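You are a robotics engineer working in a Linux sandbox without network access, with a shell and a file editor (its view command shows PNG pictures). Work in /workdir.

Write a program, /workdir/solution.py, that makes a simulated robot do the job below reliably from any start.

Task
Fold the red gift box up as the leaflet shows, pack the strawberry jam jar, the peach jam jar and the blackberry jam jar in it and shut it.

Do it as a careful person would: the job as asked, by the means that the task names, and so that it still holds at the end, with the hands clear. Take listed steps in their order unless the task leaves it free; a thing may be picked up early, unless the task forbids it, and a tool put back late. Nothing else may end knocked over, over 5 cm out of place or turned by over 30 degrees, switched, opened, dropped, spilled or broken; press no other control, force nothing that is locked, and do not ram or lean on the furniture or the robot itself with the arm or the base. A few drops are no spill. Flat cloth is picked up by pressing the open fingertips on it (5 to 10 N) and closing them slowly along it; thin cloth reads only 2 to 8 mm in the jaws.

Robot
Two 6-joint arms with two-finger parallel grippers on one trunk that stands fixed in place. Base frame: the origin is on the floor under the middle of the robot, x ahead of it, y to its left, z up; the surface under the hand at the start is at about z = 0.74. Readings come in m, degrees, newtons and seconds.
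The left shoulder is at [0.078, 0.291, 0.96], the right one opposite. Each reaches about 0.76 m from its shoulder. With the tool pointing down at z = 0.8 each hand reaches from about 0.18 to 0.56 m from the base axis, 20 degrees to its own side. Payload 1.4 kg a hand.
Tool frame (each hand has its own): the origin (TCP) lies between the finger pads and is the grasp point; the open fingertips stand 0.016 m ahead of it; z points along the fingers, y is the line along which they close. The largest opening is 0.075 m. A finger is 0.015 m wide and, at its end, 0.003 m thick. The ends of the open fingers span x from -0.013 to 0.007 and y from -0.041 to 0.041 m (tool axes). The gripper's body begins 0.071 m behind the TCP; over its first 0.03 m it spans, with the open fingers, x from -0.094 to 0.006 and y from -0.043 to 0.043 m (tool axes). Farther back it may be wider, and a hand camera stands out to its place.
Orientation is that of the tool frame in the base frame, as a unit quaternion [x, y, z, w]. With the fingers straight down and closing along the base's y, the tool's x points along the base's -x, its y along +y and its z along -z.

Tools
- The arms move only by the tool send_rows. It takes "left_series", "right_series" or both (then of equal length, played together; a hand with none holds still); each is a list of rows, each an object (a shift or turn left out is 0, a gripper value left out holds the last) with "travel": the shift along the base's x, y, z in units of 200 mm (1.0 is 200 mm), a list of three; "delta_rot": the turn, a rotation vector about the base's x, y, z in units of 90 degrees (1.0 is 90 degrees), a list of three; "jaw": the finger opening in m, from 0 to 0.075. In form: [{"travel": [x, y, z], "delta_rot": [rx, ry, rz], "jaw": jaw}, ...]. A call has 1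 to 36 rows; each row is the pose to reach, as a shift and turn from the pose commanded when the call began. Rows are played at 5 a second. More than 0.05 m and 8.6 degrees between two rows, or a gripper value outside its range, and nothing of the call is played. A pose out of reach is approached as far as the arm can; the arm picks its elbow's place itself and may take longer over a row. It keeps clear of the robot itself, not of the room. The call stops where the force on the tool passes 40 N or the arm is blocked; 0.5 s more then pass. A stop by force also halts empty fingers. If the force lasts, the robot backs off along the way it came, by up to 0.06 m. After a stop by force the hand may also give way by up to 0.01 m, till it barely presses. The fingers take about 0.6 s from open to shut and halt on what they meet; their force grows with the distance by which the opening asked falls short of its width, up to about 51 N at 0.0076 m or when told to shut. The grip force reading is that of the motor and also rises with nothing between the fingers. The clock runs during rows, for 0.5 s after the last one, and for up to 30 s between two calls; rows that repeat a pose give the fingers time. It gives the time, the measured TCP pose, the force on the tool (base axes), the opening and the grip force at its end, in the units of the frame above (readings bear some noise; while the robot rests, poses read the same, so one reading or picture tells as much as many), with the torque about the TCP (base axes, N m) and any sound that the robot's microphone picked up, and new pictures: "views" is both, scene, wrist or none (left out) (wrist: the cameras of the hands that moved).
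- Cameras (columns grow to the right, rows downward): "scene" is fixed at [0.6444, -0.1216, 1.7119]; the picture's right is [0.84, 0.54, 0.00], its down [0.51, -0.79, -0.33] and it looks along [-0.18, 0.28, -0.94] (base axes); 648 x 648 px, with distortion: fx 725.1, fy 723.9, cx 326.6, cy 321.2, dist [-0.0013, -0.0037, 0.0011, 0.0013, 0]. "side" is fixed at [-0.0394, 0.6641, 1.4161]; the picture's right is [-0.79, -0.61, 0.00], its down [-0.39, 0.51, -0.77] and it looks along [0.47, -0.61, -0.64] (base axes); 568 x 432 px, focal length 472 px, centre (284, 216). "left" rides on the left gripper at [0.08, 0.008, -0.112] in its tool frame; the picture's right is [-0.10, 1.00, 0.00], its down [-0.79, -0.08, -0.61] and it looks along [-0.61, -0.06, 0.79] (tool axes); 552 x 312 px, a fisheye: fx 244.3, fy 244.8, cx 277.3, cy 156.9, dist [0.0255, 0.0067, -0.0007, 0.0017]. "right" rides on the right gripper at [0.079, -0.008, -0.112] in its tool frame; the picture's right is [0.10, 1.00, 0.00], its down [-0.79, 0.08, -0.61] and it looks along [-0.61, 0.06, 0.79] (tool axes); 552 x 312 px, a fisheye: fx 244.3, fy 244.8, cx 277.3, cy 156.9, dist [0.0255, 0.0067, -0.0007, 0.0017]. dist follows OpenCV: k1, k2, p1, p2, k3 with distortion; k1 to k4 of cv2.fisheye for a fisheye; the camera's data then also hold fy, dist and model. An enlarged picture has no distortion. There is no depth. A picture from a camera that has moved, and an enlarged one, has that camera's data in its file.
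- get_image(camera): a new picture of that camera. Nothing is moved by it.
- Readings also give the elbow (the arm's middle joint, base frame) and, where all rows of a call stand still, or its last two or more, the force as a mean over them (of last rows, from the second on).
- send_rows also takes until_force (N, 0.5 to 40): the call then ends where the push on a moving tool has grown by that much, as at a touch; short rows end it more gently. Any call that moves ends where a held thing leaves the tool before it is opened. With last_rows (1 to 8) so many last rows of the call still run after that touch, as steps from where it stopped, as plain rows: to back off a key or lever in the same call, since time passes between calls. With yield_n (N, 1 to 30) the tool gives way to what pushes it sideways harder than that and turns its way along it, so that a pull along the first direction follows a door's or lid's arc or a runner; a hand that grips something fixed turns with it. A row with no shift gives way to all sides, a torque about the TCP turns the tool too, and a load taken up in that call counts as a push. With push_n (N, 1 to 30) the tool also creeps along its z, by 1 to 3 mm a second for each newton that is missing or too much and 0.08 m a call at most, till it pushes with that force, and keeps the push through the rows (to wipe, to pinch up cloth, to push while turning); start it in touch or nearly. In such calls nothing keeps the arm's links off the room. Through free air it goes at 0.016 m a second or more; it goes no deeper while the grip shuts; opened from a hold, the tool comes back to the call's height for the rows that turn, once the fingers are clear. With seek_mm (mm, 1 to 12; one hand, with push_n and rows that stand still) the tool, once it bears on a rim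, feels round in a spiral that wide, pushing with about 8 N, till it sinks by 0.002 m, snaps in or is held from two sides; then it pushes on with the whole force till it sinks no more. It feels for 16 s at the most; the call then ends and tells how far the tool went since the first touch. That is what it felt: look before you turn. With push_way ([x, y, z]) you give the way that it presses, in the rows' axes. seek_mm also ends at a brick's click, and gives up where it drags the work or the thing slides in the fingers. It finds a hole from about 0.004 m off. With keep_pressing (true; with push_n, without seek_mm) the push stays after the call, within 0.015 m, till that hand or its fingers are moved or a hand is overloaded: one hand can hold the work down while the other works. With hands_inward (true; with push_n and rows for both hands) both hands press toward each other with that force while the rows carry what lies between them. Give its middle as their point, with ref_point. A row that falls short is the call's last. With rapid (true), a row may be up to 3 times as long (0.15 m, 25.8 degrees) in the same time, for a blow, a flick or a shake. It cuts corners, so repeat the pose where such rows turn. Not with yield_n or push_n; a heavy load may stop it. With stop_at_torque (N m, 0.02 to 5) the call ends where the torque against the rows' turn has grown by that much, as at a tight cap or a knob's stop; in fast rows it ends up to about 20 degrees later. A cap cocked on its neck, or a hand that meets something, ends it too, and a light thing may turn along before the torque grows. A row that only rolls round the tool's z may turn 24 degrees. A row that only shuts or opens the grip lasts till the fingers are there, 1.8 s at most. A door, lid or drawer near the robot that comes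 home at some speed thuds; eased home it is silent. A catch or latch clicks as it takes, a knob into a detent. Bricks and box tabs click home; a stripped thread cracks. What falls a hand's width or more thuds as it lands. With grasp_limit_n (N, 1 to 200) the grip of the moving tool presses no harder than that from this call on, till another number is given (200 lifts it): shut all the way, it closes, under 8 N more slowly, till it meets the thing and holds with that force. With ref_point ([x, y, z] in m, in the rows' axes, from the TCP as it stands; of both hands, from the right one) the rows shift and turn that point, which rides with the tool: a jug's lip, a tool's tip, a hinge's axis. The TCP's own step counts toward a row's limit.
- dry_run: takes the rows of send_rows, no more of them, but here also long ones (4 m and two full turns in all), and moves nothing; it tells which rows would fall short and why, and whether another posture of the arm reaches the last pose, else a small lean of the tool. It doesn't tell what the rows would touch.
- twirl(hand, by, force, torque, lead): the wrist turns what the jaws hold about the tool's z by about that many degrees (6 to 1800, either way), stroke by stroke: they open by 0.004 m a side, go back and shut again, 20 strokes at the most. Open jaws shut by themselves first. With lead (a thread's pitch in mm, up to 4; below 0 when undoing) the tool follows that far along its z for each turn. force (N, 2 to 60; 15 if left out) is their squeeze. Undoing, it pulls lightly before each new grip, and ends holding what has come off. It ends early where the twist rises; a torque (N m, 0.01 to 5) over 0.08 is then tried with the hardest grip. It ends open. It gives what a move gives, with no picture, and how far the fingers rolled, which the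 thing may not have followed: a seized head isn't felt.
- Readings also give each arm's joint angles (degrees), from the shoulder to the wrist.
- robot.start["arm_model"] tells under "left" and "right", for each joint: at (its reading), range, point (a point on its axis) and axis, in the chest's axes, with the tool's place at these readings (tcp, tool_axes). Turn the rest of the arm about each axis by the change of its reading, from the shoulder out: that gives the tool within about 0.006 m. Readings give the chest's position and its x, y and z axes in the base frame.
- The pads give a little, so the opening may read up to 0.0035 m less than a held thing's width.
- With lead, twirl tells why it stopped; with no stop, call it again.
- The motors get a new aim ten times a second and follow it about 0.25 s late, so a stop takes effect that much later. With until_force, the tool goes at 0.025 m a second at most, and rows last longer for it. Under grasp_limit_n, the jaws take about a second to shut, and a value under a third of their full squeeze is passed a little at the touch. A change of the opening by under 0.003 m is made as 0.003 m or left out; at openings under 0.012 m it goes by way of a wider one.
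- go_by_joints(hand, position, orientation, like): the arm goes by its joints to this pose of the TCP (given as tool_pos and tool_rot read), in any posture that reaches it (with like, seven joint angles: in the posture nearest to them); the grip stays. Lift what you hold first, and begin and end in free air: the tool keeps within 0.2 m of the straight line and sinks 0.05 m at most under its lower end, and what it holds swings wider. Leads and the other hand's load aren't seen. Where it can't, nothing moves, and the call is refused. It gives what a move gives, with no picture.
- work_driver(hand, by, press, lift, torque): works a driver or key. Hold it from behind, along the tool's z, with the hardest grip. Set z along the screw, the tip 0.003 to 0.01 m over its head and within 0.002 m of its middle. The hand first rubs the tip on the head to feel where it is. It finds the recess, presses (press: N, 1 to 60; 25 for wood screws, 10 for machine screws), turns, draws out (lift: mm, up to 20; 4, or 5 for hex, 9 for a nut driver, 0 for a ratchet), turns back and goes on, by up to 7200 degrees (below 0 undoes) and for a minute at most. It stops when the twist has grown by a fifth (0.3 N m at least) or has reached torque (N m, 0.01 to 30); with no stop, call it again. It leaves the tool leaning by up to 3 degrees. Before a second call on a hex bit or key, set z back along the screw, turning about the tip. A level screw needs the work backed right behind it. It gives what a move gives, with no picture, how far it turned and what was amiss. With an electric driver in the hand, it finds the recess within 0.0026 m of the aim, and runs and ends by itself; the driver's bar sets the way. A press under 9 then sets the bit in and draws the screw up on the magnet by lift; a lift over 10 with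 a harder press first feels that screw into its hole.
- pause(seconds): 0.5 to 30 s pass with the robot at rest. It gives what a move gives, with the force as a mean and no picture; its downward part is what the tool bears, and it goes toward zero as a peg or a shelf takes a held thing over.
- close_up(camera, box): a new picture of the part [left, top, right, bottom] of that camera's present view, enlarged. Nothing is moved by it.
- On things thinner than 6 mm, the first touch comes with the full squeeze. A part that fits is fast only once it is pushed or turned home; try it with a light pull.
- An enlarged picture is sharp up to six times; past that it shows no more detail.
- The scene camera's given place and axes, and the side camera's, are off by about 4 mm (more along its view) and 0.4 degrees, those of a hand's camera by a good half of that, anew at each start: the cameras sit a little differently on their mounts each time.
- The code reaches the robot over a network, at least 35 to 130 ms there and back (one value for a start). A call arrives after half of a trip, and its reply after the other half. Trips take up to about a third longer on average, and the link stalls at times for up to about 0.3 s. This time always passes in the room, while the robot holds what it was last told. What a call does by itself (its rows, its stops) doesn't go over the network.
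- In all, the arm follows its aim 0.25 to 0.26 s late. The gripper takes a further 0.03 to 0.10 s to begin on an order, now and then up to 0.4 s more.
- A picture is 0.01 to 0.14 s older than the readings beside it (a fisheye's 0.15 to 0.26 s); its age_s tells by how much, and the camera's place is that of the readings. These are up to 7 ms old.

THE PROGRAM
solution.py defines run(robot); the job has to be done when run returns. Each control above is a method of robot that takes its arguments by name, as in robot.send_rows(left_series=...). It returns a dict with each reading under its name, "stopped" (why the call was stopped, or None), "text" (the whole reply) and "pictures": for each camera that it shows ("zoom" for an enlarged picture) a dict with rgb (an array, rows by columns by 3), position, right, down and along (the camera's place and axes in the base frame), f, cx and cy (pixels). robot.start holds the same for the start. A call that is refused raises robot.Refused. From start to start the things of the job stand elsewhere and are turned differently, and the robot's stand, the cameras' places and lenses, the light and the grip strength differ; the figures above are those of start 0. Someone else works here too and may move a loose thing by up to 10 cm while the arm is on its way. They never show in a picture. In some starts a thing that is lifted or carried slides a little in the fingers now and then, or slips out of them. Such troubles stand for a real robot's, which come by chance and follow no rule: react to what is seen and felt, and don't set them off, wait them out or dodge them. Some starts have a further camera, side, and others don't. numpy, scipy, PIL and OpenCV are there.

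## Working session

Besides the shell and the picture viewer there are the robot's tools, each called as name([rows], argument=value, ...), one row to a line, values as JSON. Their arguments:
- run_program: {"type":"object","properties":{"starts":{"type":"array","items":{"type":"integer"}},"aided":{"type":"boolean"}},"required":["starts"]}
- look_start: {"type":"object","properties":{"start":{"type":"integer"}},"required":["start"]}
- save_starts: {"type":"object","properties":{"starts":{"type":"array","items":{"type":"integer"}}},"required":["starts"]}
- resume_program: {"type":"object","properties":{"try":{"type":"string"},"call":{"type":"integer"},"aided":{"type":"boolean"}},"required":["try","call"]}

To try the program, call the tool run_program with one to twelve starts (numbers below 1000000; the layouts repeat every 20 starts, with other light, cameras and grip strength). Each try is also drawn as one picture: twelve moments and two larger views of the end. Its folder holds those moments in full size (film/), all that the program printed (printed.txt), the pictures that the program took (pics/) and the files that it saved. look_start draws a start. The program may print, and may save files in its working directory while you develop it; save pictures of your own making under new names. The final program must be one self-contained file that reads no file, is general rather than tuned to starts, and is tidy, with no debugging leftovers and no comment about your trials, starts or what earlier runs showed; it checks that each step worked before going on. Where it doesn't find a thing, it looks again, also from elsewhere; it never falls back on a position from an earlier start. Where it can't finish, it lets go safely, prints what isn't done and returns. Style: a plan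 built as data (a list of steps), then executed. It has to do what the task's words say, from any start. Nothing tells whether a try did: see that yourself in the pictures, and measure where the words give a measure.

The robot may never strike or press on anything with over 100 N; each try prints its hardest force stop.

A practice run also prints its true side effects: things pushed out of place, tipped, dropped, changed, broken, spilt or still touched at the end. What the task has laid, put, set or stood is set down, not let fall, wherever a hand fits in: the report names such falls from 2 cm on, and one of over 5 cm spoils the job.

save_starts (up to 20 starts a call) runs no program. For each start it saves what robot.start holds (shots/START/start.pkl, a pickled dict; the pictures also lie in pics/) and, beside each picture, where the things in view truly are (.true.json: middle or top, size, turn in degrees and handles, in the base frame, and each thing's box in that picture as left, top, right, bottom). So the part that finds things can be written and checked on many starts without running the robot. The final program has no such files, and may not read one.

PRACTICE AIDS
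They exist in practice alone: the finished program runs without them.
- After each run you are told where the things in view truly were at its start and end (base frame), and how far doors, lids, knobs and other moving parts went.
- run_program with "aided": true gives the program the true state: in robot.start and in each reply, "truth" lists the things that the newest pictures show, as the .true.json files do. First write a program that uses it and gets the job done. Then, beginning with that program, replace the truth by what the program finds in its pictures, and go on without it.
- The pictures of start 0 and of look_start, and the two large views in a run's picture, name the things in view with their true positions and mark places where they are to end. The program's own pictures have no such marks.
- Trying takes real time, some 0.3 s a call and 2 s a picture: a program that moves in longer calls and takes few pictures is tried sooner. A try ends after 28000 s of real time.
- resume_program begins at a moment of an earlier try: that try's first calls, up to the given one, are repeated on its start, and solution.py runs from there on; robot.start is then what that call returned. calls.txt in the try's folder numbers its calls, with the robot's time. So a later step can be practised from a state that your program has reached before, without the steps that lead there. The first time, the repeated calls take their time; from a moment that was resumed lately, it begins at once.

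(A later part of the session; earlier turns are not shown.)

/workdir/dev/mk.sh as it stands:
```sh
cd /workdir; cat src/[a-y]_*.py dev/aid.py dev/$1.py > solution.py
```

```bash
cd /workdir; cat src/j_sides.py; python3 -m pyflakes --version 2>/dev/null; cat dev/dry.sh; cat dev/x2.py
```

```text
# ---------------------------------------------------------------- the side walls

UNROLLED = 52, 53, 60       # how the outer wall, its top and the inner wall stand when the tab has not caught


def side_axes(e, tilt, sweep):
    """Tool axes for work on a side wall: tilted outward, and reaching in from the front by sweep."""
    return rot(e * Y, tilt) @ lean(Y, sweep, -Y)


def outward(e, angle):
    """The direction that rises by an angle from pointing out of the box's end."""
    return np.array([e * cos(angle), 0, sin(angle)])


def scoop(e, outer, fold, tilt, lap, off=0):
    """The outer finger under the inner wall's free edge, lapping it by lap."""
    top = np.interp(fold, [20, 55], [0, 10])
    crease, along, normal = face('inner' + END[e], side_folds(e, outer, top, fold - top))
    R, up = side_axes(e, tilt, 15), outward(e, 90 - tilt)
    tip = crease + 58 * along - CARD / 2 * normal - lap * (up if up @ normal > 0 else along)
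    return at(tip + off * outward(e, -tilt) - 12 * Y, R, fingertip(R, e * X, 60), jaw=60)


def deep_pinch(e, outer, slope, gap, beyond=0.5, off=0, down=0):
    """The fingers astride the inner wall and the wall's top, their ends at the outer wall's top crease."""
    crease, along, _ = face('outer' + END[e], {'outer' + END[e]: outer})
    R = side_axes(e, 90 - slope, 23)
    tip = crease + 58.5 * along + beyond * outward(e, slope) + (CARD / 2 + off) * outward(e, slope - 90)
    return at(tip - 12 * Y, R, fingertip(R, e * X, max(gap, CARD), 6), -down * Z, gap)


def prop(e, outer, tilt, gap, lap, sweep=35, inward=0, down=0, jaw=None):
    """The outer fingertip on the outer wall, lap below its top."""
    crease, along, normal = face('outer' + END[e], {'outer' + END[e]: outer})
    R, up = side_axes(e, tilt, sweep), outward(e, 90 - tilt)
    tip = crease + 59 * along - CARD / 2 * normal - lap * (up if up @ normal > 0 else along)
    return at(tip - 9 * Y, R, fingertip(R, e * X, gap, 6), inward * normal - down * Z, gap if jaw is None else jaw)


def on_side(e, down=0, rock=0):
    """The rolled side wall in the fingers, which may be rocked inward."""
    return prop(e, 90 + rock, -rock, 9, 36, down=down, jaw=0)


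def side_folds(e, outer, top, inner):
    return {'outer' + END[e]: outer, 'top' + END[e]: top, 'inner' + END[e]: inner}


def rising(e, outer, higher=0):
    """The open hand that pushes the outer wall up, with the inner wall between its fingers.

    Two thirds of the way up, the inner wall jams between the fingers unless the outer one is pushed near its top.
    """
    tilt, push, lap = (np.interp(outer, [22, 30, 40, 55, 70, 80, 88], values) for values in (
        [23, 28, 38, 50, 58, 62, 62], [0, 0, 0.5, 1, 2, 2.5, 2.5], [10, 10, 9, 7, 7, 8.5, 10]))
    return prop(e, outer, tilt, OPEN, lap - higher * (40 < outer < 85), 25, push)


def before_roll(e, outer):
    aim = rising(e, max(outer - 3 * (outer > 25), 16))
    return Aim(shift(7 * outward(e, 23 - max(outer, 23))) @ aim.T @ shift(0, 0, 2), FREE, OPEN)


def crease_top(job, e):
    """Lift the side flap and crease it where the wall's top begins, so that it will roll over there."""
    def under_edge():
        outer = job.angles.get('outer' + END[e], 0)
        return scoop(e, outer, slope_of('inner' + END[e], job.angles) - outer - 4, 32, 16, off=5)
    hand = HAND_AT[e]
    clamp_front(job, -e)
    job.approach(hand, backed(under_edge(), 50))
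    job.move(hand, [backed(under_edge(), 20)])
    job.rig.settle(hand)
    job.move(hand, [under_edge()], speed=8, rest=0)
    lifting = [scoop(e, outer, np.interp(outer, [0, 6], [32, 55]), 32, np.interp(outer, [0, 15], [17, 22]))
               for outer in (0, 3, 6, 15, 25, 40, 55, 70) if outer >= job.angles.get('outer' + END[e], 0)]
    job.angles.update(side_folds(e, 21, 50, 18))
    job.move(hand, lifting, speed=10)
    job.move(hand, [scoop(e, 45, 35, 35, 30), deep_pinch(e, 42, 50, 60, 21, 3), deep_pinch(e, 42, 50, 60, off=2),
                    deep_pinch(e, 42, 48, 8, off=1)], speed=8)
    job.rig.settle(hand, 2)
    job.move(hand, [deep_pinch(e, 42, 46, 0)], rest=0)
    job.pinch(hand, 200)
    job.move(hand, [deep_pinch(e, outer, slope, 0, down=down) for outer, slope, down in
                    ((33, 65, 0.5), (20, 82, 1), (8, 95, 1.5), (2, 101, 1.5), (0, 105, 1.5))], speed=6, spin=4)
    job.move(hand, [deep_pinch(e, 30, 92, 0), prop(e, 28, 5, 30, 3, 23)], speed=8)
    job.move(hand, [backed(prop(e, 28, 5, 30, 3, 23), 85)], rest=0)


def raise_outer(job, e):
    """Push the outer wall upright.  If the hand lags, the inner wall has jammed: go back and push higher up."""
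    hand, outer = HAND_AT[e], min(job.angles['outer' + END[e]], 80)
    job.holds[hand] = Hold('nothing')
    job.move(hand, [backed(before_roll(e, outer), 40), before_roll(e, outer)], speed=12, rest=0)
    for higher in (0, 2.5, 4.5):
        way = [rising(e, angle, higher) for angle in (22, 30, 40, 55, 70, 80, 88) if angle > outer - 8]
        job.move(hand, way, speed=8)
        if (job.tool(hand) - way[-1].T)[:3, 3] @ outward(e, -45) < 9:
            return
        job.move(hand, way[-2::-1], speed=8)
    raise Trouble('the inner wall jams between the fingers')


def roll_side(job, e):
    """Raise the outer wall and roll the inner one over the ears; keep hold of both."""
    hand, unrolled = HAND_AT[e], prop(e, 52, 10, OPEN, 8)
    job.approach(hand, raised(backed(before_roll(e, job.angles['outer' + END[e]]), 45), 35))
    raise_outer(job, e)
    job.holds[hand] = Hold('side', [prop(e, 85, 5, 40, 25), unrolled, backed(unrolled, 70)], side_folds(e, *UNROLLED))
    for tilt, gap, lap, sweep, inward, down in ((60, 46, 15, 28, 2.5, 2), (25, 46, 18, 35, 1.5, 2), (10, 43, 20, 37, 1, 1.5),
                                                (0, 30, 28, 36, 0, 1), (0, 20, 33, 35, 0, 0)):
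        job.move(hand, [prop(e, 89, tilt, gap, lap, sweep, inward, down)], speed=4, rest=1)
        tip = apply(job.tool(hand), fingertip(side_axes(e, 0, 0), e * X, gap, 6))
        expect(job.arms[hand].gap < gap + 5 and tip[2] < 59, 'the inner wall does not roll over')


def squeeze_side(job, e):
    """Squeeze the inner wall flat against the ears; rock it to and fro while its tab catches on the base."""
    hand = HAND_AT[e]
    for _ in range(4):
        job.move(hand, [on_side(e, rock=7)], speed=4, grasp_limit_n=200)
        if job.arms[hand].gap < 10.5:
            break
        job.move(hand, [on_side(e)], speed=4)


def lock_side(job, e, clicks):
    """Draw the inner wall down in a light grip until its tab clicks into the slot; keep hold of it."""
    hand = HAND_AT[e]
    for (grip, down), rock in product(((7, 11), (4, 13), (10, 15), (6, 15)), (7, 0)):
        if rock and job.rig.clicks == clicks:
            squeeze_side(job, e)
            job.pinch(hand, grip, 6, 14)
        if job.rig.clicks == clicks:
            job.move(hand, [on_side(e, down, rock)], speed=4, rest=4)
    expect(job.rig.clicks > clicks, 'the tab did not click')
    job.holds[hand] = Hold('side')
    note_locked(job, e)
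    job.release(hand, 7)
    job.move(hand, [on_side(e)._replace(jaw=None)], speed=8)
    job.pinch(hand, 22, 6, 14)
    job.move(hand, [on_side(e, 8)], speed=4, rest=0)


def note_locked(job, e):
    folds = {**side_folds(e, 90, 84, 96), 'front': 89, 'back': 89, 'front ear' + END[e]: 90, 'back ear' + END[e]: 90}
    job.angles.update(folds)
    job.locked |= set(folds)


def is_locked(job, e):
    """Whether a side wall has clicked, or is seen to stay rolled in with no hand on it."""
    outer = 'outer' + END[e]
    if HAND_AT[e] not in job.holds and min(job.seen.get(outer, 0), job.angles[outer]) > 82:
        note_locked(job, e)
    return outer in job.locked


def on_lid_edge(e, back, lid, gap=0, pull=0, down=0):
    """The fingers astride a flat wing, their ends on the lid; they do not follow a lid that leans far back."""
    T, askew = frames({'back': back, 'lid': lid})['lid'], max(76 - back - lid, 0) * (gap > 0)
    R = rot(X, back + lid + askew - 90) @ lean(-e * X, 65, e * X)
    return at(apply(T, (e * 62, 144, CARD / 2 - askew / 3)), R, TIP - 6 * X, T[:3, :3] @ [0, -down, pull], gap + askew)


def lid_hold(job, e):
    """The hold on the lid, which is left where the lid will stay by itself."""
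    back = 89 if job.locked else 74
    way_out = [on_lid_edge(e, back, 0), on_lid_edge(e, back, 0, 40)]
    return Hold('lid', [*way_out, backed(way_out[-1], 92)], {'back': back, 'lid': 0})


def hold_lid(job, e):
    """Pinch the lid from one side, stand it and the back wall upright, and hold the box down by it."""
    def astride(gap=44):
        return on_lid_edge(e, job.angles['back'], job.angles['lid'], gap)
    hand = HAND_AT[e]
    stand_by(job, -e)
    job.approach(hand, backed(astride(), 80))
    job.holds[hand] = lid_hold(job, e)
    job.move(hand, [backed(astride(), 72), astride()], speed=12, rest=0)
    back = max(job.angles['back'], 76 - job.angles['lid'])
    job.angles['back'] = back
    job.move(hand, [astride(14)], speed=7)
    job.pinch(hand, 30)
    lid, pull = (0, 0) if job.locked else (2, 1.5)
    job.move(hand, [on_lid_edge(e, back + t * (90 - back), lid, 0, t * pull, 6) for t in (0.2, 0.4, 0.6, 0.8, 1)], speed=6)
    job.angles.update(back=88, lid=2 * lid)


def build_side(job, e):
    """Roll a side wall in and lock it.  The first locks only with the front wall upright and the back wall held so."""
    other, first, clicks = HAND_AT[-e], not job.locked, job.rig.clicks
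    if job.angles['front'] < 84 if first else job.holding(other) != 'side':
        clamp_front(job, -e)
    if first:
        hold_lid(job, -e)
    roll_side(job, e)
    lock_side(job, e, clicks)
    if first:
        job.holds[other] = lid_hold(job, -e)


def check_sides(job):
    """See that the side walls stay in with no hand on them."""
    for e in END:
        job.let_go(HAND_AT[e])
        job.seen.update(side_folds(e, *UNROLLED))
    job.locked.clear()
    job.look()
    standing = [e for e in END if job.angles['outer' + END[e]] > 76]
    for e in standing:
        note_locked(job, e)
    expect(len(standing) == 2, 'a side wall has come open again')


cd /workdir; for s in "$@"; do (mkdir -p /tmp/d$s; sed "s#os.chdir('/tmp')#os.chdir('/tmp/d$s')#;s#/tmp/dry.pkl#/tmp/d$s/dry.pkl#" dev/dry3.py > /tmp/d$s/d.py; S=$s python3 /tmp/d$s/d.py 2>&1 | tail -6 | sed "s/^/$s: /") & done; wait
def run(robot):
    go(Job(Spy(robot)))
```

```bash
cd /workdir; sh dev/mk.sh x2; sh dev/dry.sh 7 9; rm -rf /tmp/src98; cp -r src /tmp/src98; df -h /workdir | tail -1
```

```text
9: finished
9: 2work_through/lift_flap l {'room': 0}; 6work_through/take_jar r {'room': 0}; 
9: 1[381.224.-7.] 2[395.160.-24.] 3[374.225.-90.] 4[398.202.-89.] 5[385.100.-90.] 7[420.160.-80.]
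9: sim 792 s, cpu 33 s
7: finished
7: 5park/travel l {'room': 0}; 6work_through/take_jar r {'room': 0}; 9park/travel l {'room': 0}; 
7: 1[370.221.-5.] 2[395.160.-24.] 3[374.225.-90.] 4[398.202.-89.] 5[385.100.-90.] 7[420.160.-80.]
7: sim 798 s, cpu 42 s
/dev/vda        252G   12G   70G  15% /
```

run_program(starts=[224,225,226,227,228,229,230,231,232,233,234,235], aided=true)

```text
start 224: the program ran to its end; ended at 1039 s after 540 calls; force stops 0; side effects: none; picture: runs/098_start224/film.png
truly, at the start (base frame, m): red gift box middle [0.374, 0.302, 0.741], turned -106.0 degrees; strawberry jam jar middle [0.367, -0.11, 0.761], turned -78.0 degrees; red gift box inside top [0.378, 0.301, 0.743], turned -106.0 degrees; peach jam jar middle [0.44, -0.095, 0.761], turned -78.0 degrees; blackberry jam jar middle [0.514, -0.08, 0.761], turned -78.0 degrees; red gift box right front ear middle [0.274, 0.218, 0.741], turned to -0.0 degrees (shut 90.0, open 0.0); red gift box right outer wall middle [0.341, 0.186, 0.741], turned to -0.0 degrees (shut 90.0, open 0.0); red gift box front wall middle [0.301, 0.322, 0.741], turned to 0.0 degrees (shut 90.0, open 0.0); red gift box right wall top middle [0.333, 0.155, 0.741], turned to -0.0 degrees (shut 90.0, open 0.0); red gift box right inner wall middle [0.324, 0.125, 0.741], turned to -0.0 degrees (shut 90.0, open 0.0); red gift box right back ear middle [0.416, 0.179, 0.741], turned to 0.0 degrees (shut 90.0, open 0.0); red gift box back wall middle [0.447, 0.282, 0.741], turned to -0.0 degrees (shut 90.0, open 0.0); red gift box left front ear middle [0.331, 0.425, 0.741], turned to -0.0 degrees (shut 90.0, open 0.0); red gift box left outer wall middle [0.406, 0.418, 0.741], turned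 to -0.0 degrees (shut 90.0, open 0.0); red gift box right lid wing middle [0.49, 0.165, 0.741], turned to 0.0 degrees (shut 90.0, open 0.0); red gift box lid middle [0.518, 0.262, 0.741], turned to -0.0 degrees (shut 90.0, open 0.0)
truly, at the end (base frame, m): red gift box middle [0.418, 0.163, 0.741], turned -81.0 degrees; red gift box inside top [0.422, 0.164, 0.743], turned -81.0 degrees; peach jam jar middle [0.419, 0.165, 0.76], turned 5.0 degrees; blackberry jam jar middle [0.412, 0.216, 0.76], turned -48.0 degrees; red gift box left wall top middle [0.404, 0.25, 0.8], turned to 82.9 degrees (shut 90.0, open 0.0); red gift box left front ear middle [0.378, 0.245, 0.769], turned to 89.4 degrees (shut 90.0, open 0.0); red gift box left outer wall middle [0.404, 0.253, 0.771], turned to 89.6 degrees (shut 90.0, open 0.0); red gift box left inner wall middle [0.405, 0.246, 0.772], turned to 96.3 degrees (shut 90.0, open 0.0); red gift box left lid wing middle [0.407, 0.242, 0.776], turned to 89.7 degrees (shut 90.0, open 0.0); red gift box left back ear middle [0.43, 0.254, 0.768], turned to 89.4 degrees (shut 90.0, open 0.0)
truly, parts that move: red gift box right front ear turns from 90 (shut) to 0 (open) degrees: -0 at the start, -37.8 to 172 on the way, 89.4 at the end; red gift box right outer wall turns from 90 (shut) to 0 (open) degrees: -0 at the start, -0.2 to 90.5 on the way, 89.6 at the end; red gift box front wall turns from 90 (shut) to 0 (open) degrees: 0 at the start, 0 to 152.7 on the way, 89.1 at the end; red gift box right wall top turns from 90 (shut) to 0 (open) degrees: -0 at the start, -1.1 to 99.3 on the way, 82.7 at the end; red gift box right inner wall turns from 90 (shut) to 0 (open) degrees: -0 at the start, -0 to 110.8 on the way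, 96.5 at the end; red gift box right back ear turns from 90 (shut) to 0 (open) degrees: 0 at the start, -3.9 to 164.3 on the way, 89.4 at the end; red gift box back wall turns from 90 (shut) to 0 (open) degrees: -0 at the start, -0.1 to 137.7 on the way, 91.3 at the end; red gift box left front ear turns from 90 (shut) to 0 (open) degrees: -0 at the start, -37.8 to 172 on the way, 89.4 at the end
finished

start 225: the program ran to its end; ended at 1014 s after 539 calls; force stops 0; side effects: none; picture: runs/098_start225/film.png
truly, at the start (base frame, m): red gift box middle [0.366, 0.132, 0.741], turned -64.0 degrees; strawberry jam jar middle [0.297, -0.133, 0.761], turned -98.0 degrees; red gift box inside top [0.37, 0.133, 0.743], turned -64.0 degrees; peach jam jar middle [0.371, -0.143, 0.761], turned -98.0 degrees; blackberry jam jar middle [0.445, -0.153, 0.761], turned -98.0 degrees; red gift box front wall middle [0.298, 0.099, 0.741], turned to 0.0 degrees (shut 90.0, open 0.0); red gift box left front ear middle [0.253, 0.197, 0.741], turned to -0.0 degrees (shut 90.0, open 0.0); red gift box right front ear middle [0.346, 0.003, 0.741], turned to -0.0 degrees (shut 90.0, open 0.0); red gift box left outer wall middle [0.314, 0.24, 0.741], turned to -0.0 degrees (shut 90.0, open 0.0); red gift box back wall middle [0.434, 0.164, 0.741], turned to -0.0 degrees (shut 90.0, open 0.0); red gift box right outer wall middle [0.418, 0.023, 0.741], turned to -0.0 degrees (shut 90.0, open 0.0); red gift box left wall top middle [0.3, 0.269, 0.741], turned to -0.0 degrees (shut 90.0, open 0.0); red gift box left back ear middle [0.386, 0.261, 0.741], turned to 0.0 degrees (shut 90.0, open 0.0); tasting jar tray middle [0.371, -0.143, 0.746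], turned -98.0 degrees; red gift box right wall top middle [0.432, -0.006, 0.741], turned to -0.0 degrees (shut 90.0, open 0.0); red gift box right back ear middle [0.479, 0.067, 0.741], turned to 0.0 degrees (shut 90.0, open 0.0)
truly, at the end (base frame, m): red gift box middle [0.412, 0.141, 0.741], turned -80.0 degrees; strawberry jam jar middle [0.421, 0.094, 0.76], turned -48.0 degrees; red gift box inside top [0.416, 0.142, 0.743], turned -80.0 degrees; peach jam jar middle [0.414, 0.14, 0.76], turned -44.0 degrees; blackberry jam jar middle [0.405, 0.187, 0.76], turned -43.0 degrees; red gift box left wall top middle [0.398, 0.228, 0.8], turned to 81.6 degrees (shut 90.0, open 0.0); red gift box left front ear middle [0.371, 0.223, 0.769], turned to 89.4 degrees (shut 90.0, open 0.0); red gift box left outer wall middle [0.397, 0.231, 0.771], turned to 89.6 degrees (shut 90.0, open 0.0); red gift box left inner wall middle [0.398, 0.224, 0.772], turned to 97.7 degrees (shut 90.0, open 0.0); red gift box left lid wing middle [0.401, 0.22, 0.776], turned to 89.8 degrees (shut 90.0, open 0.0); red gift box left back ear middle [0.423, 0.232, 0.768], turned to 89.4 degrees (shut 90.0, open 0.0); washing basket middle [0.6, -0.41, 0.79], turned -90.0 degrees; green t-shirt middle [0.603, -0.401, 0.776], its own corners (two of the hem, then the upper outer ends) [[0.524, -0.405, 0.745], [0.596, -0.397, 0.745], [0.652, -0.499, 0.745], [0.548, -0.324, 0.745]], the middle of its top edge [0.687, -0.424, 0.749], 20% lying open
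truly, parts that move: red gift box front wall turns from 90 (shut) to 0 (open) degrees: 0 at the start, -0.1 to 152.8 on the way, 89.1 at the end; red gift box left front ear turns from 90 (shut) to 0 (open) degrees: -0 at the start, -40 to 172 on the way, 89.4 at the end; red gift box right front ear turns from 90 (shut) to 0 (open) degrees: -0 at the start, -40 to 172 on the way, 89.4 at the end; red gift box left outer wall turns from 90 (shut) to 0 (open) degrees: -0 at the start, -0.2 to 90.5 on the way, 89.6 at the end; red gift box back wall turns from 90 (shut) to 0 (open) degrees: -0 at the start, -0.1 to 137.8 on the way, 91.3 at the end; red gift box right outer wall turns from 90 (shut) to 0 (open) degrees: -0 at the start, -0.2 to 90.5 on the way, 89.6 at the end; red gift box left wall top turns from 90 (shut) to 0 (open) degrees: -0 at the start, -1.4 to 97.8 on the way, 81.6 at the end; red gift box left back ear turns from 90 (shut) to 0 (open) degrees: 0 at the start, -1.3 to 166.4 on the way, 89.4 at the end
finished

start 226: the program ran to its end; ended at 134 s after 88 calls; force stops 0; side effects: none; picture: runs/098_start226/film.png
truly, at the start (base frame, m): red gift box middle [0.411, 0.182, 0.741], turned -36.0 degrees; strawberry jam jar middle [0.396, -0.1, 0.761], turned -83.0 degrees; red gift box inside top [0.413, 0.186, 0.743], turned -36.0 degrees; peach jam jar middle [0.47, -0.092, 0.761], turned -83.0 degrees; blackberry jam jar middle [0.545, -0.083, 0.761], turned -83.0 degrees; red gift box left outer wall middle [0.314, 0.254, 0.741], turned to -0.0 degrees (shut 90.0, open 0.0); red gift box left front ear middle [0.28, 0.187, 0.741], turned to -0.0 degrees (shut 90.0, open 0.0); red gift box left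 wall top middle [0.288, 0.273, 0.741], turned to -0.0 degrees (shut 90.0, open 0.0); red gift box front wall middle [0.366, 0.122, 0.741], turned to 0.0 degrees (shut 90.0, open 0.0); red gift box left back ear middle [0.368, 0.306, 0.741], turned to 0.0 degrees (shut 90.0, open 0.0); red gift box left inner wall middle [0.263, 0.292, 0.741], turned to -0.0 degrees (shut 90.0, open 0.0); red gift box back wall middle [0.456, 0.243, 0.741], turned to -0.0 degrees (shut 90.0, open 0.0); red gift box left lid wing middle [0.419, 0.362, 0.741], turned to 0.0 degrees (shut 90.0, open 0.0); red gift box lid middle [0.5, 0.303, 0.741], turned to -0.0 degrees (shut 90.0, open 0.0); red gift box right front ear middle [0.453, 0.059, 0.741], turned to -0.0 degrees (shut 90.0, open 0.0); red gift box right outer wall middle [0.507, 0.111, 0.741], turned to -0.0 degrees (shut 90.0, open 0.0)
truly, at the end (base frame, m): red gift box middle [0.411, 0.182, 0.741], turned -36.0 degrees; strawberry jam jar middle [0.396, -0.1, 0.761], turned -83.0 degrees; red gift box inside top [0.413, 0.186, 0.743], turned -36.0 degrees; peach jam jar middle [0.47, -0.092, 0.761], turned -83.0 degrees; blackberry jam jar middle [0.545, -0.083, 0.761], turned -83.0 degrees; red gift box left inner wall middle [0.263, 0.292, 0.741], turned to -0.0 degrees (shut 90.0, open 0.0); red gift box left lid wing middle [0.419, 0.362, 0.741], turned to 0.0 degrees (shut 90.0, open 0.0); red gift box left back ear middle [0.368, 0.306, 0.741], turned to 0.0 degrees (shut 90.0, open 0.0); red gift box left wall top middle [0.288, 0.273, 0.741], turned to -0.0 degrees (shut 90.0, open 0.0); red gift box left outer wall middle [0.314, 0.254, 0.741], turned to -0.0 degrees (shut 90.0, open 0.0); red gift box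 left front ear middle [0.28, 0.187, 0.741], turned to -0.0 degrees (shut 90.0, open 0.0); red gift box tuck flap middle [0.541, 0.359, 0.741], turned to -0.0 degrees (shut 90.0, open 0.0); red gift box lid middle [0.5, 0.303, 0.741], turned to -0.0 degrees (shut 90.0, open 0.0); red gift box back wall middle [0.456, 0.243, 0.741], turned to -0.0 degrees (shut 90.0, open 0.0)
truly, parts that move: red gift box left outer wall turns from 90 (shut) to 0 (open) degrees: -0 at the start, -0 to -0 on the way, -0 at the end; red gift box left front ear turns from 90 (shut) to 0 (open) degrees: -0 at the start, -0 to -0 on the way, -0 at the end; red gift box left wall top turns from 90 (shut) to 0 (open) degrees: -0 at the start, -0 to -0 on the way, -0 at the end; red gift box front wall turns from 90 (shut) to 0 (open) degrees: 0 at the start, 0 to 0 on the way, 0 at the end; red gift box left back ear turns from 90 (shut) to 0 (open) degrees: 0 at the start, 0 to 0 on the way, 0 at the end; red gift box left inner wall turns from 90 (shut) to 0 (open) degrees: -0 at the start, -0 to -0 on the way, -0 at the end; red gift box back wall turns from 90 (shut) to 0 (open) degrees: -0 at the start, -0 to -0 on the way, -0 at the end; red gift box left lid wing turns from 90 (shut) to 0 (open) degrees: 0 at the start, 0 to 0 on the way, 0 at the end
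Could not find the blank and the jars: the strawberry jam jar is not in sight.
Could not find the blank and the jars: the strawberry jam jar is not in sight.
Could not find the blank and the jars: the strawberry jam jar is not in sight.
Could not find the blank and the jars: the strawberry jam jar is not in sight.
Could not find the blank and the jars: the strawberry jam jar is not in sight.
Not done: find the blank and the jars.

start 227: the program ran to its end; ended at 1237 s after 651 calls; force stops 0; side effects: none; picture: runs/098_start227/film.png
truly, at the start (base frame, m): red gift box middle [0.313, 0.168, 0.741], turned -142.0 degrees; strawberry jam jar middle [0.318, -0.261, 0.761], turned -91.0 degrees; red gift box inside top [0.315, 0.165, 0.743], turned -142.0 degrees; peach jam jar middle [0.393, -0.263, 0.761], turned -91.0 degrees; blackberry jam jar middle [0.468, -0.264, 0.761], turned -91.0 degrees; tasting jar tray middle [0.393, -0.263, 0.746], turned -91.0 degrees; red gift box right back ear middle [0.273, 0.044, 0.741], turned to 0.0 degrees (shut 90.0, open 0.0); red gift box right outer wall middle [0.218, 0.095, 0.741], turned to -0.0 degrees (shut 90.0, open 0.0); red gift box right wall top middle [0.192, 0.075, 0.741], turned to -0.0 degrees (shut 90.0, open 0.0); red gift box right lid wing middle [0.325, -0.011, 0.741], turned to 0.0 degrees (shut 90.0, open 0.0); red gift box right inner wall middle [0.168, 0.056, 0.741], turned to -0.0 degrees (shut 90.0, open 0.0); red gift box back wall middle [0.359, 0.108, 0.741], turned to -0.0 degrees (shut 90.0, open 0.0); red gift box right front ear middle [0.183, 0.161, 0.741], turned to -0.0 degrees (shut 90.0, open 0.0); red gift box lid middle [0.404, 0.05, 0.741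], turned to -0.0 degrees (shut 90.0, open 0.0); red gift box front wall middle [0.267, 0.227, 0.741], turned to 0.0 degrees (shut 90.0, open 0.0); red gift box tuck flap middle [0.447, -0.006, 0.741], turned to -0.0 degrees (shut 90.0, open 0.0)
truly, at the end (base frame, m): red gift box middle [0.413, 0.144, 0.741], turned -81.0 degrees; strawberry jam jar middle [0.419, 0.099, 0.76], turned -39.0 degrees; red gift box inside top [0.417, 0.145, 0.743], turned -81.0 degrees; peach jam jar middle [0.413, 0.144, 0.76], turned -39.0 degrees; blackberry jam jar middle [0.405, 0.197, 0.76], turned -37.0 degrees; red gift box left wall top middle [0.398, 0.231, 0.8], turned to 79.6 degrees (shut 90.0, open 0.0); tasting jar tray middle [0.393, -0.263, 0.746], turned -91.0 degrees; red gift box left front ear middle [0.372, 0.226, 0.769], turned to 89.4 degrees (shut 90.0, open 0.0); red gift box left outer wall middle [0.398, 0.234, 0.771], turned to 89.6 degrees (shut 90.0, open 0.0); red gift box left inner wall middle [0.399, 0.227, 0.773], turned to 99.6 degrees (shut 90.0, open 0.0); red gift box left lid wing middle [0.401, 0.223, 0.776], turned to 90.4 degrees (shut 90.0, open 0.0); red gift box left back ear middle [0.424, 0.235, 0.768], turned to 89.4 degrees (shut 90.0, open 0.0); washing basket middle [0.6, -0.51, 0.79], turned -90.0 degrees; green t-shirt middle [0.603, -0.501, 0.776], its own corners (two of the hem, then the upper outer ends) [[0.524, -0.505, 0.745], [0.596, -0.497, 0.745], [0.652, -0.599, 0.745], [0.548, -0.424, 0.745]], the middle of its top edge [0.687, -0.524, 0.749], 20% lying open
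truly, parts that move: red gift box right back ear turns from 90 (shut) to 0 (open) degrees: 0 at the start, -5.3 to 162 on the way, 89.4 at the end; red gift box right outer wall turns from 90 (shut) to 0 (open) degrees: -0 at the start, -0.2 to 90.6 on the way, 89.6 at the end; red gift box right wall top turns from 90 (shut) to 0 (open) degrees: -0 at the start, -1.1 to 98.6 on the way, 80.7 at the end; red gift box right lid wing turns from 90 (shut) to 0 (open) degrees: 0 at the start, 0 to 172 on the way, 92.4 at the end; red gift box right inner wall turns from 90 (shut) to 0 (open) degrees: -0 at the start, -0 to 110.9 on the way, 98.5 at the end; red gift box back wall turns from 90 (shut) to 0 (open) degrees: -0 at the start, -0.1 to 138.9 on the way, 91.3 at the end; red gift box right front ear turns from 90 (shut) to 0 (open) degrees: -0 at the start, -38.9 to 172 on the way, 89.4 at the end; red gift box lid turns from 90 (shut) to 0 (open) degrees: -0 at the start, -0.7 to 91.5 on the way, 91.5 at the end
Could not fold the back wall up: the box is not as it was left.
Could not roll the left side wall in and lock it: left hand out of reach, approached as far as the arm can.
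Could not roll the right side wall in and lock it: right hand out of reach, approached as far as the arm can.
Could not take the blackberry jam jar: the right fingers shut to 0.0 mm.
finished

start 228: the program ran to its end; ended at 1060 s after 551 calls; force stops 0; side effects: none; picture: runs/098_start228/film.png
truly, at the start (base frame, m): red gift box middle [0.329, 0.253, 0.741], turned -86.0 degrees; strawberry jam jar middle [0.373, -0.076, 0.761], turned -91.0 degrees; red gift box inside top [0.333, 0.254, 0.743], turned -86.0 degrees; peach jam jar middle [0.448, -0.078, 0.761], turned -91.0 degrees; blackberry jam jar middle [0.523, -0.079, 0.761], turned -91.0 degrees; red gift box right front ear middle [0.262, 0.141, 0.741], turned to -0.0 degrees (shut 90.0, open 0.0); red gift box front wall middle [0.254, 0.248, 0.741], turned to 0.0 degrees (shut 90.0, open 0.0); red gift box right outer wall middle [0.337, 0.134, 0.741], turned to -0.0 degrees (shut 90.0, open 0.0); red gift box right wall top middle [0.339, 0.101, 0.741], turned to -0.0 degrees (shut 90.0, open 0.0); red gift box right inner wall middle [0.341, 0.07, 0.741], turned to -0.0 degrees (shut 90.0, open 0.0); red gift box right back ear middle [0.41, 0.151, 0.741], turned to 0.0 degrees (shut 90.0, open 0.0); red gift box back wall middle [0.404, 0.259, 0.741], turned to -0.0 degrees (shut 90.0, open 0.0); red gift box left front ear middle [0.247, 0.356, 0.741], turned to -0.0 degrees (shut 90.0, open 0.0); red gift box left outer wall middle [0.32, 0.373, 0.741], turned to -0.0 degrees (shut 90.0, open 0.0); red gift box right lid wing middle [0.484, 0.164, 0.741], turned to 0.0 degrees (shut 90.0, open 0.0); red gift box lid middle [0.478, 0.264, 0.741], turned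 to -0.0 degrees (shut 90.0, open 0.0)
truly, at the end (base frame, m): red gift box middle [0.412, 0.163, 0.741], turned -77.0 degrees; strawberry jam jar middle [0.423, 0.117, 0.76], turned -36.0 degrees; red gift box inside top [0.416, 0.164, 0.743], turned -77.0 degrees; peach jam jar middle [0.415, 0.165, 0.76], turned -79.0 degrees; blackberry jam jar middle [0.404, 0.212, 0.76], turned -34.0 degrees; red gift box left wall top middle [0.393, 0.249, 0.8], turned to 81.4 degrees (shut 90.0, open 0.0); red gift box left front ear middle [0.367, 0.243, 0.769], turned to 89.4 degrees (shut 90.0, open 0.0); red gift box left outer wall middle [0.392, 0.252, 0.771], turned to 89.6 degrees (shut 90.0, open 0.0); red gift box left inner wall middle [0.394, 0.245, 0.772], turned to 97.8 degrees (shut 90.0, open 0.0); red gift box left lid wing middle [0.396, 0.242, 0.776], turned to 89.2 degrees (shut 90.0, open 0.0); red gift box left back ear middle [0.418, 0.255, 0.768], turned to 89.4 degrees (shut 90.0, open 0.0); red gift box lid middle [0.412, 0.163, 0.797], turned to 91.5 degrees (shut 90.0, open 0.0)
truly, parts that move: red gift box right front ear turns from 90 (shut) to 0 (open) degrees: -0 at the start, -36.7 to 172 on the way, 89.4 at the end; red gift box front wall turns from 90 (shut) to 0 (open) degrees: 0 at the start, -0.1 to 152.3 on the way, 89.1 at the end; red gift box right outer wall turns from 90 (shut) to 0 (open) degrees: -0 at the start, -0.2 to 90.6 on the way, 89.6 at the end; red gift box right wall top turns from 90 (shut) to 0 (open) degrees: -0 at the start, -3.8 to 98.7 on the way, 82.4 at the end; red gift box right inner wall turns from 90 (shut) to 0 (open) degrees: -0 at the start, -0 to 110.5 on the way, 96.8 at the end; red gift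 box right back ear turns from 90 (shut) to 0 (open) degrees: 0 at the start, -4.1 to 166.6 on the way, 89.4 at the end; red gift box back wall turns from 90 (shut) to 0 (open) degrees: -0 at the start, -0.2 to 137.8 on the way, 91.3 at the end; red gift box left front ear turns from 90 (shut) to 0 (open) degrees: -0 at the start, -36.7 to 172 on the way, 89.4 at the end
finished

start 229: the program ran to its end; ended at 1030 s after 532 calls; force stops 0; side effects: none; picture: runs/098_start229/film.png
truly, at the start (base frame, m): red gift box middle [0.36, 0.082, 0.741], turned -97.0 degrees; strawberry jam jar middle [0.297, -0.247, 0.761], turned -89.0 degrees; red gift box inside top [0.364, 0.081, 0.743], turned -97.0 degrees; peach jam jar middle [0.372, -0.246, 0.761], turned -89.0 degrees; blackberry jam jar middle [0.447, -0.246, 0.761], turned -89.0 degrees; tasting jar tray middle [0.372, -0.246, 0.746], turned -89.0 degrees; red gift box right front ear middle [0.274, -0.016, 0.741], turned to -0.0 degrees (shut 90.0, open 0.0); red gift box front wall middle [0.285, 0.091, 0.741], turned to 0.0 degrees (shut 90.0, open 0.0); red gift box right outer wall middle [0.345, -0.037, 0.741], turned to -0.0 degrees (shut 90.0, open 0.0); red gift box right wall top middle [0.341, -0.069, 0.741], turned to -0.0 degrees (shut 90.0, open 0.0); red gift box right inner wall middle [0.338, -0.101, 0.741], turned to -0.0 degrees (shut 90.0, open 0.0); red gift box left front ear middle [0.3, 0.198, 0.741], turned to -0.0 degrees (shut 90.0, open 0.0); red gift box right back ear middle [0.42, -0.034, 0.741], turned to 0.0 degrees (shut 90.0, open 0.0); red gift box back wall middle [0.435, 0.073, 0.741], turned to -0.0 degrees (shut 90.0, open 0.0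); red gift box left outer wall middle [0.375, 0.201, 0.741], turned to -0.0 degrees (shut 90.0, open 0.0); red gift box left wall top middle [0.379, 0.233, 0.741], turned to -0.0 degrees (shut 90.0, open 0.0)
truly, at the end (base frame, m): red gift box middle [0.411, 0.146, 0.741], turned -81.0 degrees; strawberry jam jar middle [0.418, 0.1, 0.76], turned -36.0 degrees; red gift box inside top [0.415, 0.147, 0.743], turned -81.0 degrees; red gift box left wall top middle [0.397, 0.232, 0.8], turned to 83.2 degrees (shut 90.0, open 0.0); tasting jar tray middle [0.372, -0.246, 0.746], turned -89.0 degrees; red gift box left front ear middle [0.37, 0.228, 0.769], turned to 89.4 degrees (shut 90.0, open 0.0); red gift box left outer wall middle [0.396, 0.236, 0.771], turned to 89.6 degrees (shut 90.0, open 0.0); red gift box left inner wall middle [0.398, 0.229, 0.772], turned to 96.1 degrees (shut 90.0, open 0.0); red gift box left lid wing middle [0.4, 0.224, 0.776], turned to 90.5 degrees (shut 90.0, open 0.0); red gift box left back ear middle [0.422, 0.236, 0.768], turned to 89.4 degrees (shut 90.0, open 0.0); washing basket middle [0.6, -0.51, 0.79], turned -90.0 degrees; green t-shirt middle [0.603, -0.501, 0.776], its own corners (two of the hem, then the upper outer ends) [[0.524, -0.505, 0.745], [0.596, -0.497, 0.745], [0.652, -0.599, 0.745], [0.548, -0.424, 0.745]], the middle of its top edge [0.687, -0.524, 0.749], 20% lying open
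truly, parts that move: red gift box right front ear turns from 90 (shut) to 0 (open) degrees: -0 at the start, -37.4 to 172 on the way, 89.4 at the end; red gift box front wall turns from 90 (shut) to 0 (open) degrees: 0 at the start, 0 to 152.7 on the way, 89.1 at the end; red gift box right outer wall turns from 90 (shut) to 0 (open) degrees: -0 at the start, -0.2 to 90.6 on the way, 89.5 at the end; red gift box right wall top turns from 90 (shut) to 0 (open) degrees: -0 at the start, -1.6 to 99.2 on the way, 83.4 at the end; red gift box right inner wall turns from 90 (shut) to 0 (open) degrees: -0 at the start, -0 to 112.6 on the way, 95.8 at the end; red gift box left front ear turns from 90 (shut) to 0 (open) degrees: -0 at the start, -37.4 to 172 on the way, 89.4 at the end; red gift box right back ear turns from 90 (shut) to 0 (open) degrees: 0 at the start, -5.1 to 165.8 on the way, 89.4 at the end; red gift box back wall turns from 90 (shut) to 0 (open) degrees: -0 at the start, -0.1 to 138.8 on the way, 91.3 at the end
finished

start 230: the program ran to its end; ended at 1113 s after 576 calls; force stops 0; side effects: none; picture: runs/098_start230/film.png
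truly, at the start (base frame, m): red gift box middle [0.349, 0.135, 0.741], turned -94.0 degrees; strawberry jam jar middle [0.284, -0.252, 0.761], turned -77.0 degrees; red gift box inside top [0.353, 0.135, 0.743], turned -94.0 degrees; peach jam jar middle [0.357, -0.235, 0.761], turned -77.0 degrees; blackberry jam jar middle [0.43, -0.218, 0.761], turned -77.0 degrees; red gift box right outer wall middle [0.341, 0.015, 0.741], turned to -0.0 degrees (shut 90.0, open 0.0); red gift box right front ear middle [0.268, 0.033, 0.741], turned to -0.0 degrees (shut 90.0, open 0.0); red gift box front wall middle [0.274, 0.14, 0.741], turned to 0.0 degrees (shut 90.0, open 0.0); red gift box right wall top middle [0.338, -0.017, 0.741], turned to -0.0 degrees (shut 90.0, open 0.0); red gift box right back ear middle [0.415, 0.022, 0.741], turned to 0.0 degrees (shut 90.0, open 0.0); red gift box back wall middle [0.425, 0.13, 0.741], turned to -0.0 degrees (shut 90.0, open 0.0); red gift box right inner wall middle [0.336, -0.049, 0.741], turned to -0.0 degrees (shut 90.0, open 0.0); red gift box left front ear middle [0.283, 0.247, 0.741], turned to -0.0 degrees (shut 90.0, open 0.0); red gift box right lid wing middle [0.491, 0.024, 0.741], turned to 0.0 degrees (shut 90.0, open 0.0); red gift box left outer wall middle [0.358, 0.255, 0.741], turned to -0.0 degrees (shut 90.0, open 0.0); tasting jar tray middle [0.357, -0.235, 0.746], turned -77.0 degrees
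truly, at the end (base frame, m): red gift box middle [0.42, 0.157, 0.741], turned -79.0 degrees; strawberry jam jar middle [0.429, 0.111, 0.76], turned 66.0 degrees; red gift box inside top [0.424, 0.158, 0.743], turned -79.0 degrees; peach jam jar middle [0.421, 0.158, 0.76], turned -22.0 degrees; blackberry jam jar middle [0.412, 0.206, 0.76], turned -23.0 degrees; red gift box left wall top middle [0.404, 0.244, 0.8], turned to 80.9 degrees (shut 90.0, open 0.0); red gift box left front ear middle [0.378, 0.239, 0.769], turned to 89.4 degrees (shut 90.0, open 0.0); red gift box left outer wall middle [0.403, 0.247, 0.771], turned to 89.6 degrees (shut 90.0, open 0.0); red gift box left inner wall middle [0.405, 0.24, 0.772], turned to 98.3 degrees (shut 90.0, open 0.0); tasting jar tray middle [0.357, -0.235, 0.746], turned -77.0 degrees; red gift box left lid wing middle [0.407, 0.236, 0.776], turned to 90.1 degrees (shut 90.0, open 0.0); red gift box left back ear middle [0.429, 0.248, 0.768], turned to 89.4 degrees (shut 90.0, open 0.0); washing basket middle [0.6, -0.51, 0.79], turned -90.0 degrees; green t-shirt middle [0.603, -0.501, 0.776], its own corners (two of the hem, then the upper outer ends) [[0.524, -0.505, 0.745], [0.596, -0.497, 0.745], [0.652, -0.599, 0.745], [0.548, -0.424, 0.745]], the middle of its top edge [0.687, -0.524, 0.749], 20% lying open
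truly, parts that move: red gift box right outer wall turns from 90 (shut) to 0 (open) degrees: -0 at the start, -0.2 to 90.6 on the way, 89.6 at the end; red gift box right front ear turns from 90 (shut) to 0 (open) degrees: -0 at the start, -37.9 to 172 on the way, 89.4 at the end; red gift box front wall turns from 90 (shut) to 0 (open) degrees: 0 at the start, -0.1 to 152.3 on the way, 89.1 at the end; red gift box right wall top turns from 90 (shut) to 0 (open) degrees: -0 at the start, -1.9 to 98.9 on the way, 82 at the end; red gift box right back ear turns from 90 (shut) to 0 (open) degrees: 0 at the start, -4.7 to 166.5 on the way, 89.4 at the end; red gift box back wall turns from 90 (shut) to 0 (open) degrees: -0 at the start, -0.1 to 138.4 on the way, 91.3 at the end; red gift box right inner wall turns from 90 (shut) to 0 (open) degrees: -0 at the start, -0 to 109.9 on the way, 97.2 at the end; red gift box left front ear turns from 90 (shut) to 0 (open) degrees: -0 at the start, -37.9 to 172 on the way, 89.4 at the end
finished

start 231: the program ran to its end; ended at 1111 s after 612 calls; force stops 0; side effects: none; picture: runs/098_start231/film.png
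truly, at the start (base frame, m): red gift box middle [0.285, 0.156, 0.741], turned -94.0 degrees; strawberry jam jar middle [0.234, -0.225, 0.761], turned -99.0 degrees; red gift box inside top [0.289, 0.156, 0.743], turned -94.0 degrees; peach jam jar middle [0.308, -0.237, 0.761], turned -99.0 degrees; blackberry jam jar middle [0.382, -0.249, 0.761], turned -99.0 degrees; red gift box right outer wall middle [0.276, 0.036, 0.741], turned to -0.0 degrees (shut 90.0, open 0.0); red gift box right front ear middle [0.203, 0.054, 0.741], turned to -0.0 degrees (shut 90.0, open 0.0); red gift box right wall top middle [0.273, 0.004, 0.741], turned to -0.0 degrees (shut 90.0, open 0.0); red gift box right back ear middle [0.35, 0.043, 0.741], turned to 0.0 degrees (shut 90.0, open 0.0); tasting jar tray middle [0.308, -0.237, 0.746], turned -99.0 degrees; red gift box front wall middle [0.21, 0.162, 0.741], turned to 0.0 degrees (shut 90.0, open 0.0); red gift box right inner wall middle [0.271, -0.027, 0.741], turned to -0.0 degrees (shut 90.0, open 0.0); red gift box back wall middle [0.36, 0.15, 0.741], turned to -0.0 degrees (shut 90.0, open 0.0); red gift box right lid wing middle [0.426, 0.045, 0.741], turned to 0.0 degrees (shut 90.0, open 0.0); red gift box lid middle [0.434, 0.145, 0.741], turned to -0.0 degrees (shut 90.0, open 0.0); red gift box left front ear middle [0.219, 0.269, 0.741], turned to -0.0 degrees (shut 90.0, open 0.0)
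truly, at the end (base frame, m): red gift box middle [0.424, 0.142, 0.741], turned -77.0 degrees; strawberry jam jar middle [0.435, 0.095, 0.76], turned -72.0 degrees; red gift box inside top [0.428, 0.143, 0.743], turned -77.0 degrees; peach jam jar middle [0.425, 0.141, 0.76], turned -55.0 degrees; washing basket middle [0.55, -0.51, 0.79], turned -90.0 degrees; green t-shirt middle [0.553, -0.501, 0.776], its own corners (two of the hem, then the upper outer ends) [[0.474, -0.505, 0.745], [0.546, -0.497, 0.745], [0.602, -0.599, 0.745], [0.498, -0.424, 0.745]], the middle of its top edge [0.637, -0.524, 0.749], 20% lying open; tasting jar tray middle [0.308, -0.237, 0.746], turned -99.0 degrees; red gift box left wall top middle [0.405, 0.227, 0.8], turned to 83.3 degrees (shut 90.0, open 0.0); red gift box left lid wing middle [0.404, 0.218, 0.809], turned to 90.5 degrees (shut 90.0, open 0.0); red gift box left front ear middle [0.38, 0.221, 0.769], turned to 89.4 degrees (shut 90.0, open 0.0); red gift box left outer wall middle [0.404, 0.23, 0.771], turned to 89.6 degrees (shut 90.0, open 0.0); red gift box left inner wall middle [0.406, 0.224, 0.772], turned to 96.0 degrees (shut 90.0, open 0.0); red gift box left back ear middle [0.43, 0.233, 0.769], turned to 89.4 degrees (shut 90.0, open 0.0)
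truly, parts that move: red gift box right outer wall turns from 90 (shut) to 0 (open) degrees: -0 at the start, -0.1 to 90.5 on the way, 89.6 at the end; red gift box right front ear turns from 90 (shut) to 0 (open) degrees: -0 at the start, -36 to 172 on the way, 89.4 at the end; red gift box right wall top turns from 90 (shut) to 0 (open) degrees: -0 at the start, -1.9 to 98.8 on the way, 83.8 at the end; red gift box right back ear turns from 90 (shut) to 0 (open) degrees: 0 at the start, -4.7 to 166.9 on the way, 89.4 at the end; red gift box front wall turns from 90 (shut) to 0 (open) degrees: 0 at the start, -0.1 to 152.3 on the way, 90.8 at the end; red gift box right inner wall turns from 90 (shut) to 0 (open) degrees: -0 at the start, -0 to 110.8 on the way, 95.5 at the end; red gift box back wall turns from 90 (shut) to 0 (open) degrees: -0 at the start, -0.1 to 138.3 on the way, 91.2 at the end; red gift box right lid wing turns from 90 (shut) to 0 (open) degrees: 0 at the start, 0 to 172 on the way, 93.1 at the end
Could not fold the left back ear in: out of the left arm's reach.
Could not tuck the lid in: the lid hangs too far forward to be taken.
Could not tuck the lid in: the lid hangs too far forward to be taken.
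Could not tuck the lid in: the lid hangs too far forward to be taken.
Could not tuck the lid in: the lid hangs too far forward to be taken.
Not done: tuck the lid in.

start 232: the program ran to its end; ended at 1083 s after 562 calls; force stops 0; side effects: none; picture: runs/098_start232/film.png
truly, at the start (base frame, m): red gift box middle [0.316, 0.144, 0.741], turned -98.0 degrees; strawberry jam jar middle [0.293, -0.234, 0.761], turned -97.0 degrees; red gift box inside top [0.319, 0.144, 0.743], turned -98.0 degrees; peach jam jar middle [0.367, -0.243, 0.761], turned -97.0 degrees; blackberry jam jar middle [0.442, -0.252, 0.761], turned -97.0 degrees; tasting jar tray middle [0.367, -0.243, 0.746], turned -97.0 degrees; red gift box back wall middle [0.39, 0.133, 0.741], turned to -0.0 degrees (shut 90.0, open 0.0); red gift box right outer wall middle [0.298, 0.026, 0.741], turned to -0.0 degrees (shut 90.0, open 0.0); red gift box front wall middle [0.241, 0.155, 0.741], turned to 0.0 degrees (shut 90.0, open 0.0); red gift box right back ear middle [0.373, 0.027, 0.741], turned to 0.0 degrees (shut 90.0, open 0.0); red gift box right front ear middle [0.227, 0.049, 0.741], turned to -0.0 degrees (shut 90.0, open 0.0); red gift box right wall top middle [0.293, -0.006, 0.741], turned to -0.0 degrees (shut 90.0, open 0.0); red gift box lid middle [0.463, 0.122, 0.741], turned to -0.0 degrees (shut 90.0, open 0.0); red gift box right inner wall middle [0.289, -0.038, 0.741], turned to -0.0 degrees (shut 90.0, open 0.0); red gift box right lid wing middle [0.448, 0.023, 0.741], turned to 0.0 degrees (shut 90.0, open 0.0); red gift box left outer wall middle [0.333, 0.263, 0.741], turned to -0.0 degrees (shut 90.0, open 0.0)
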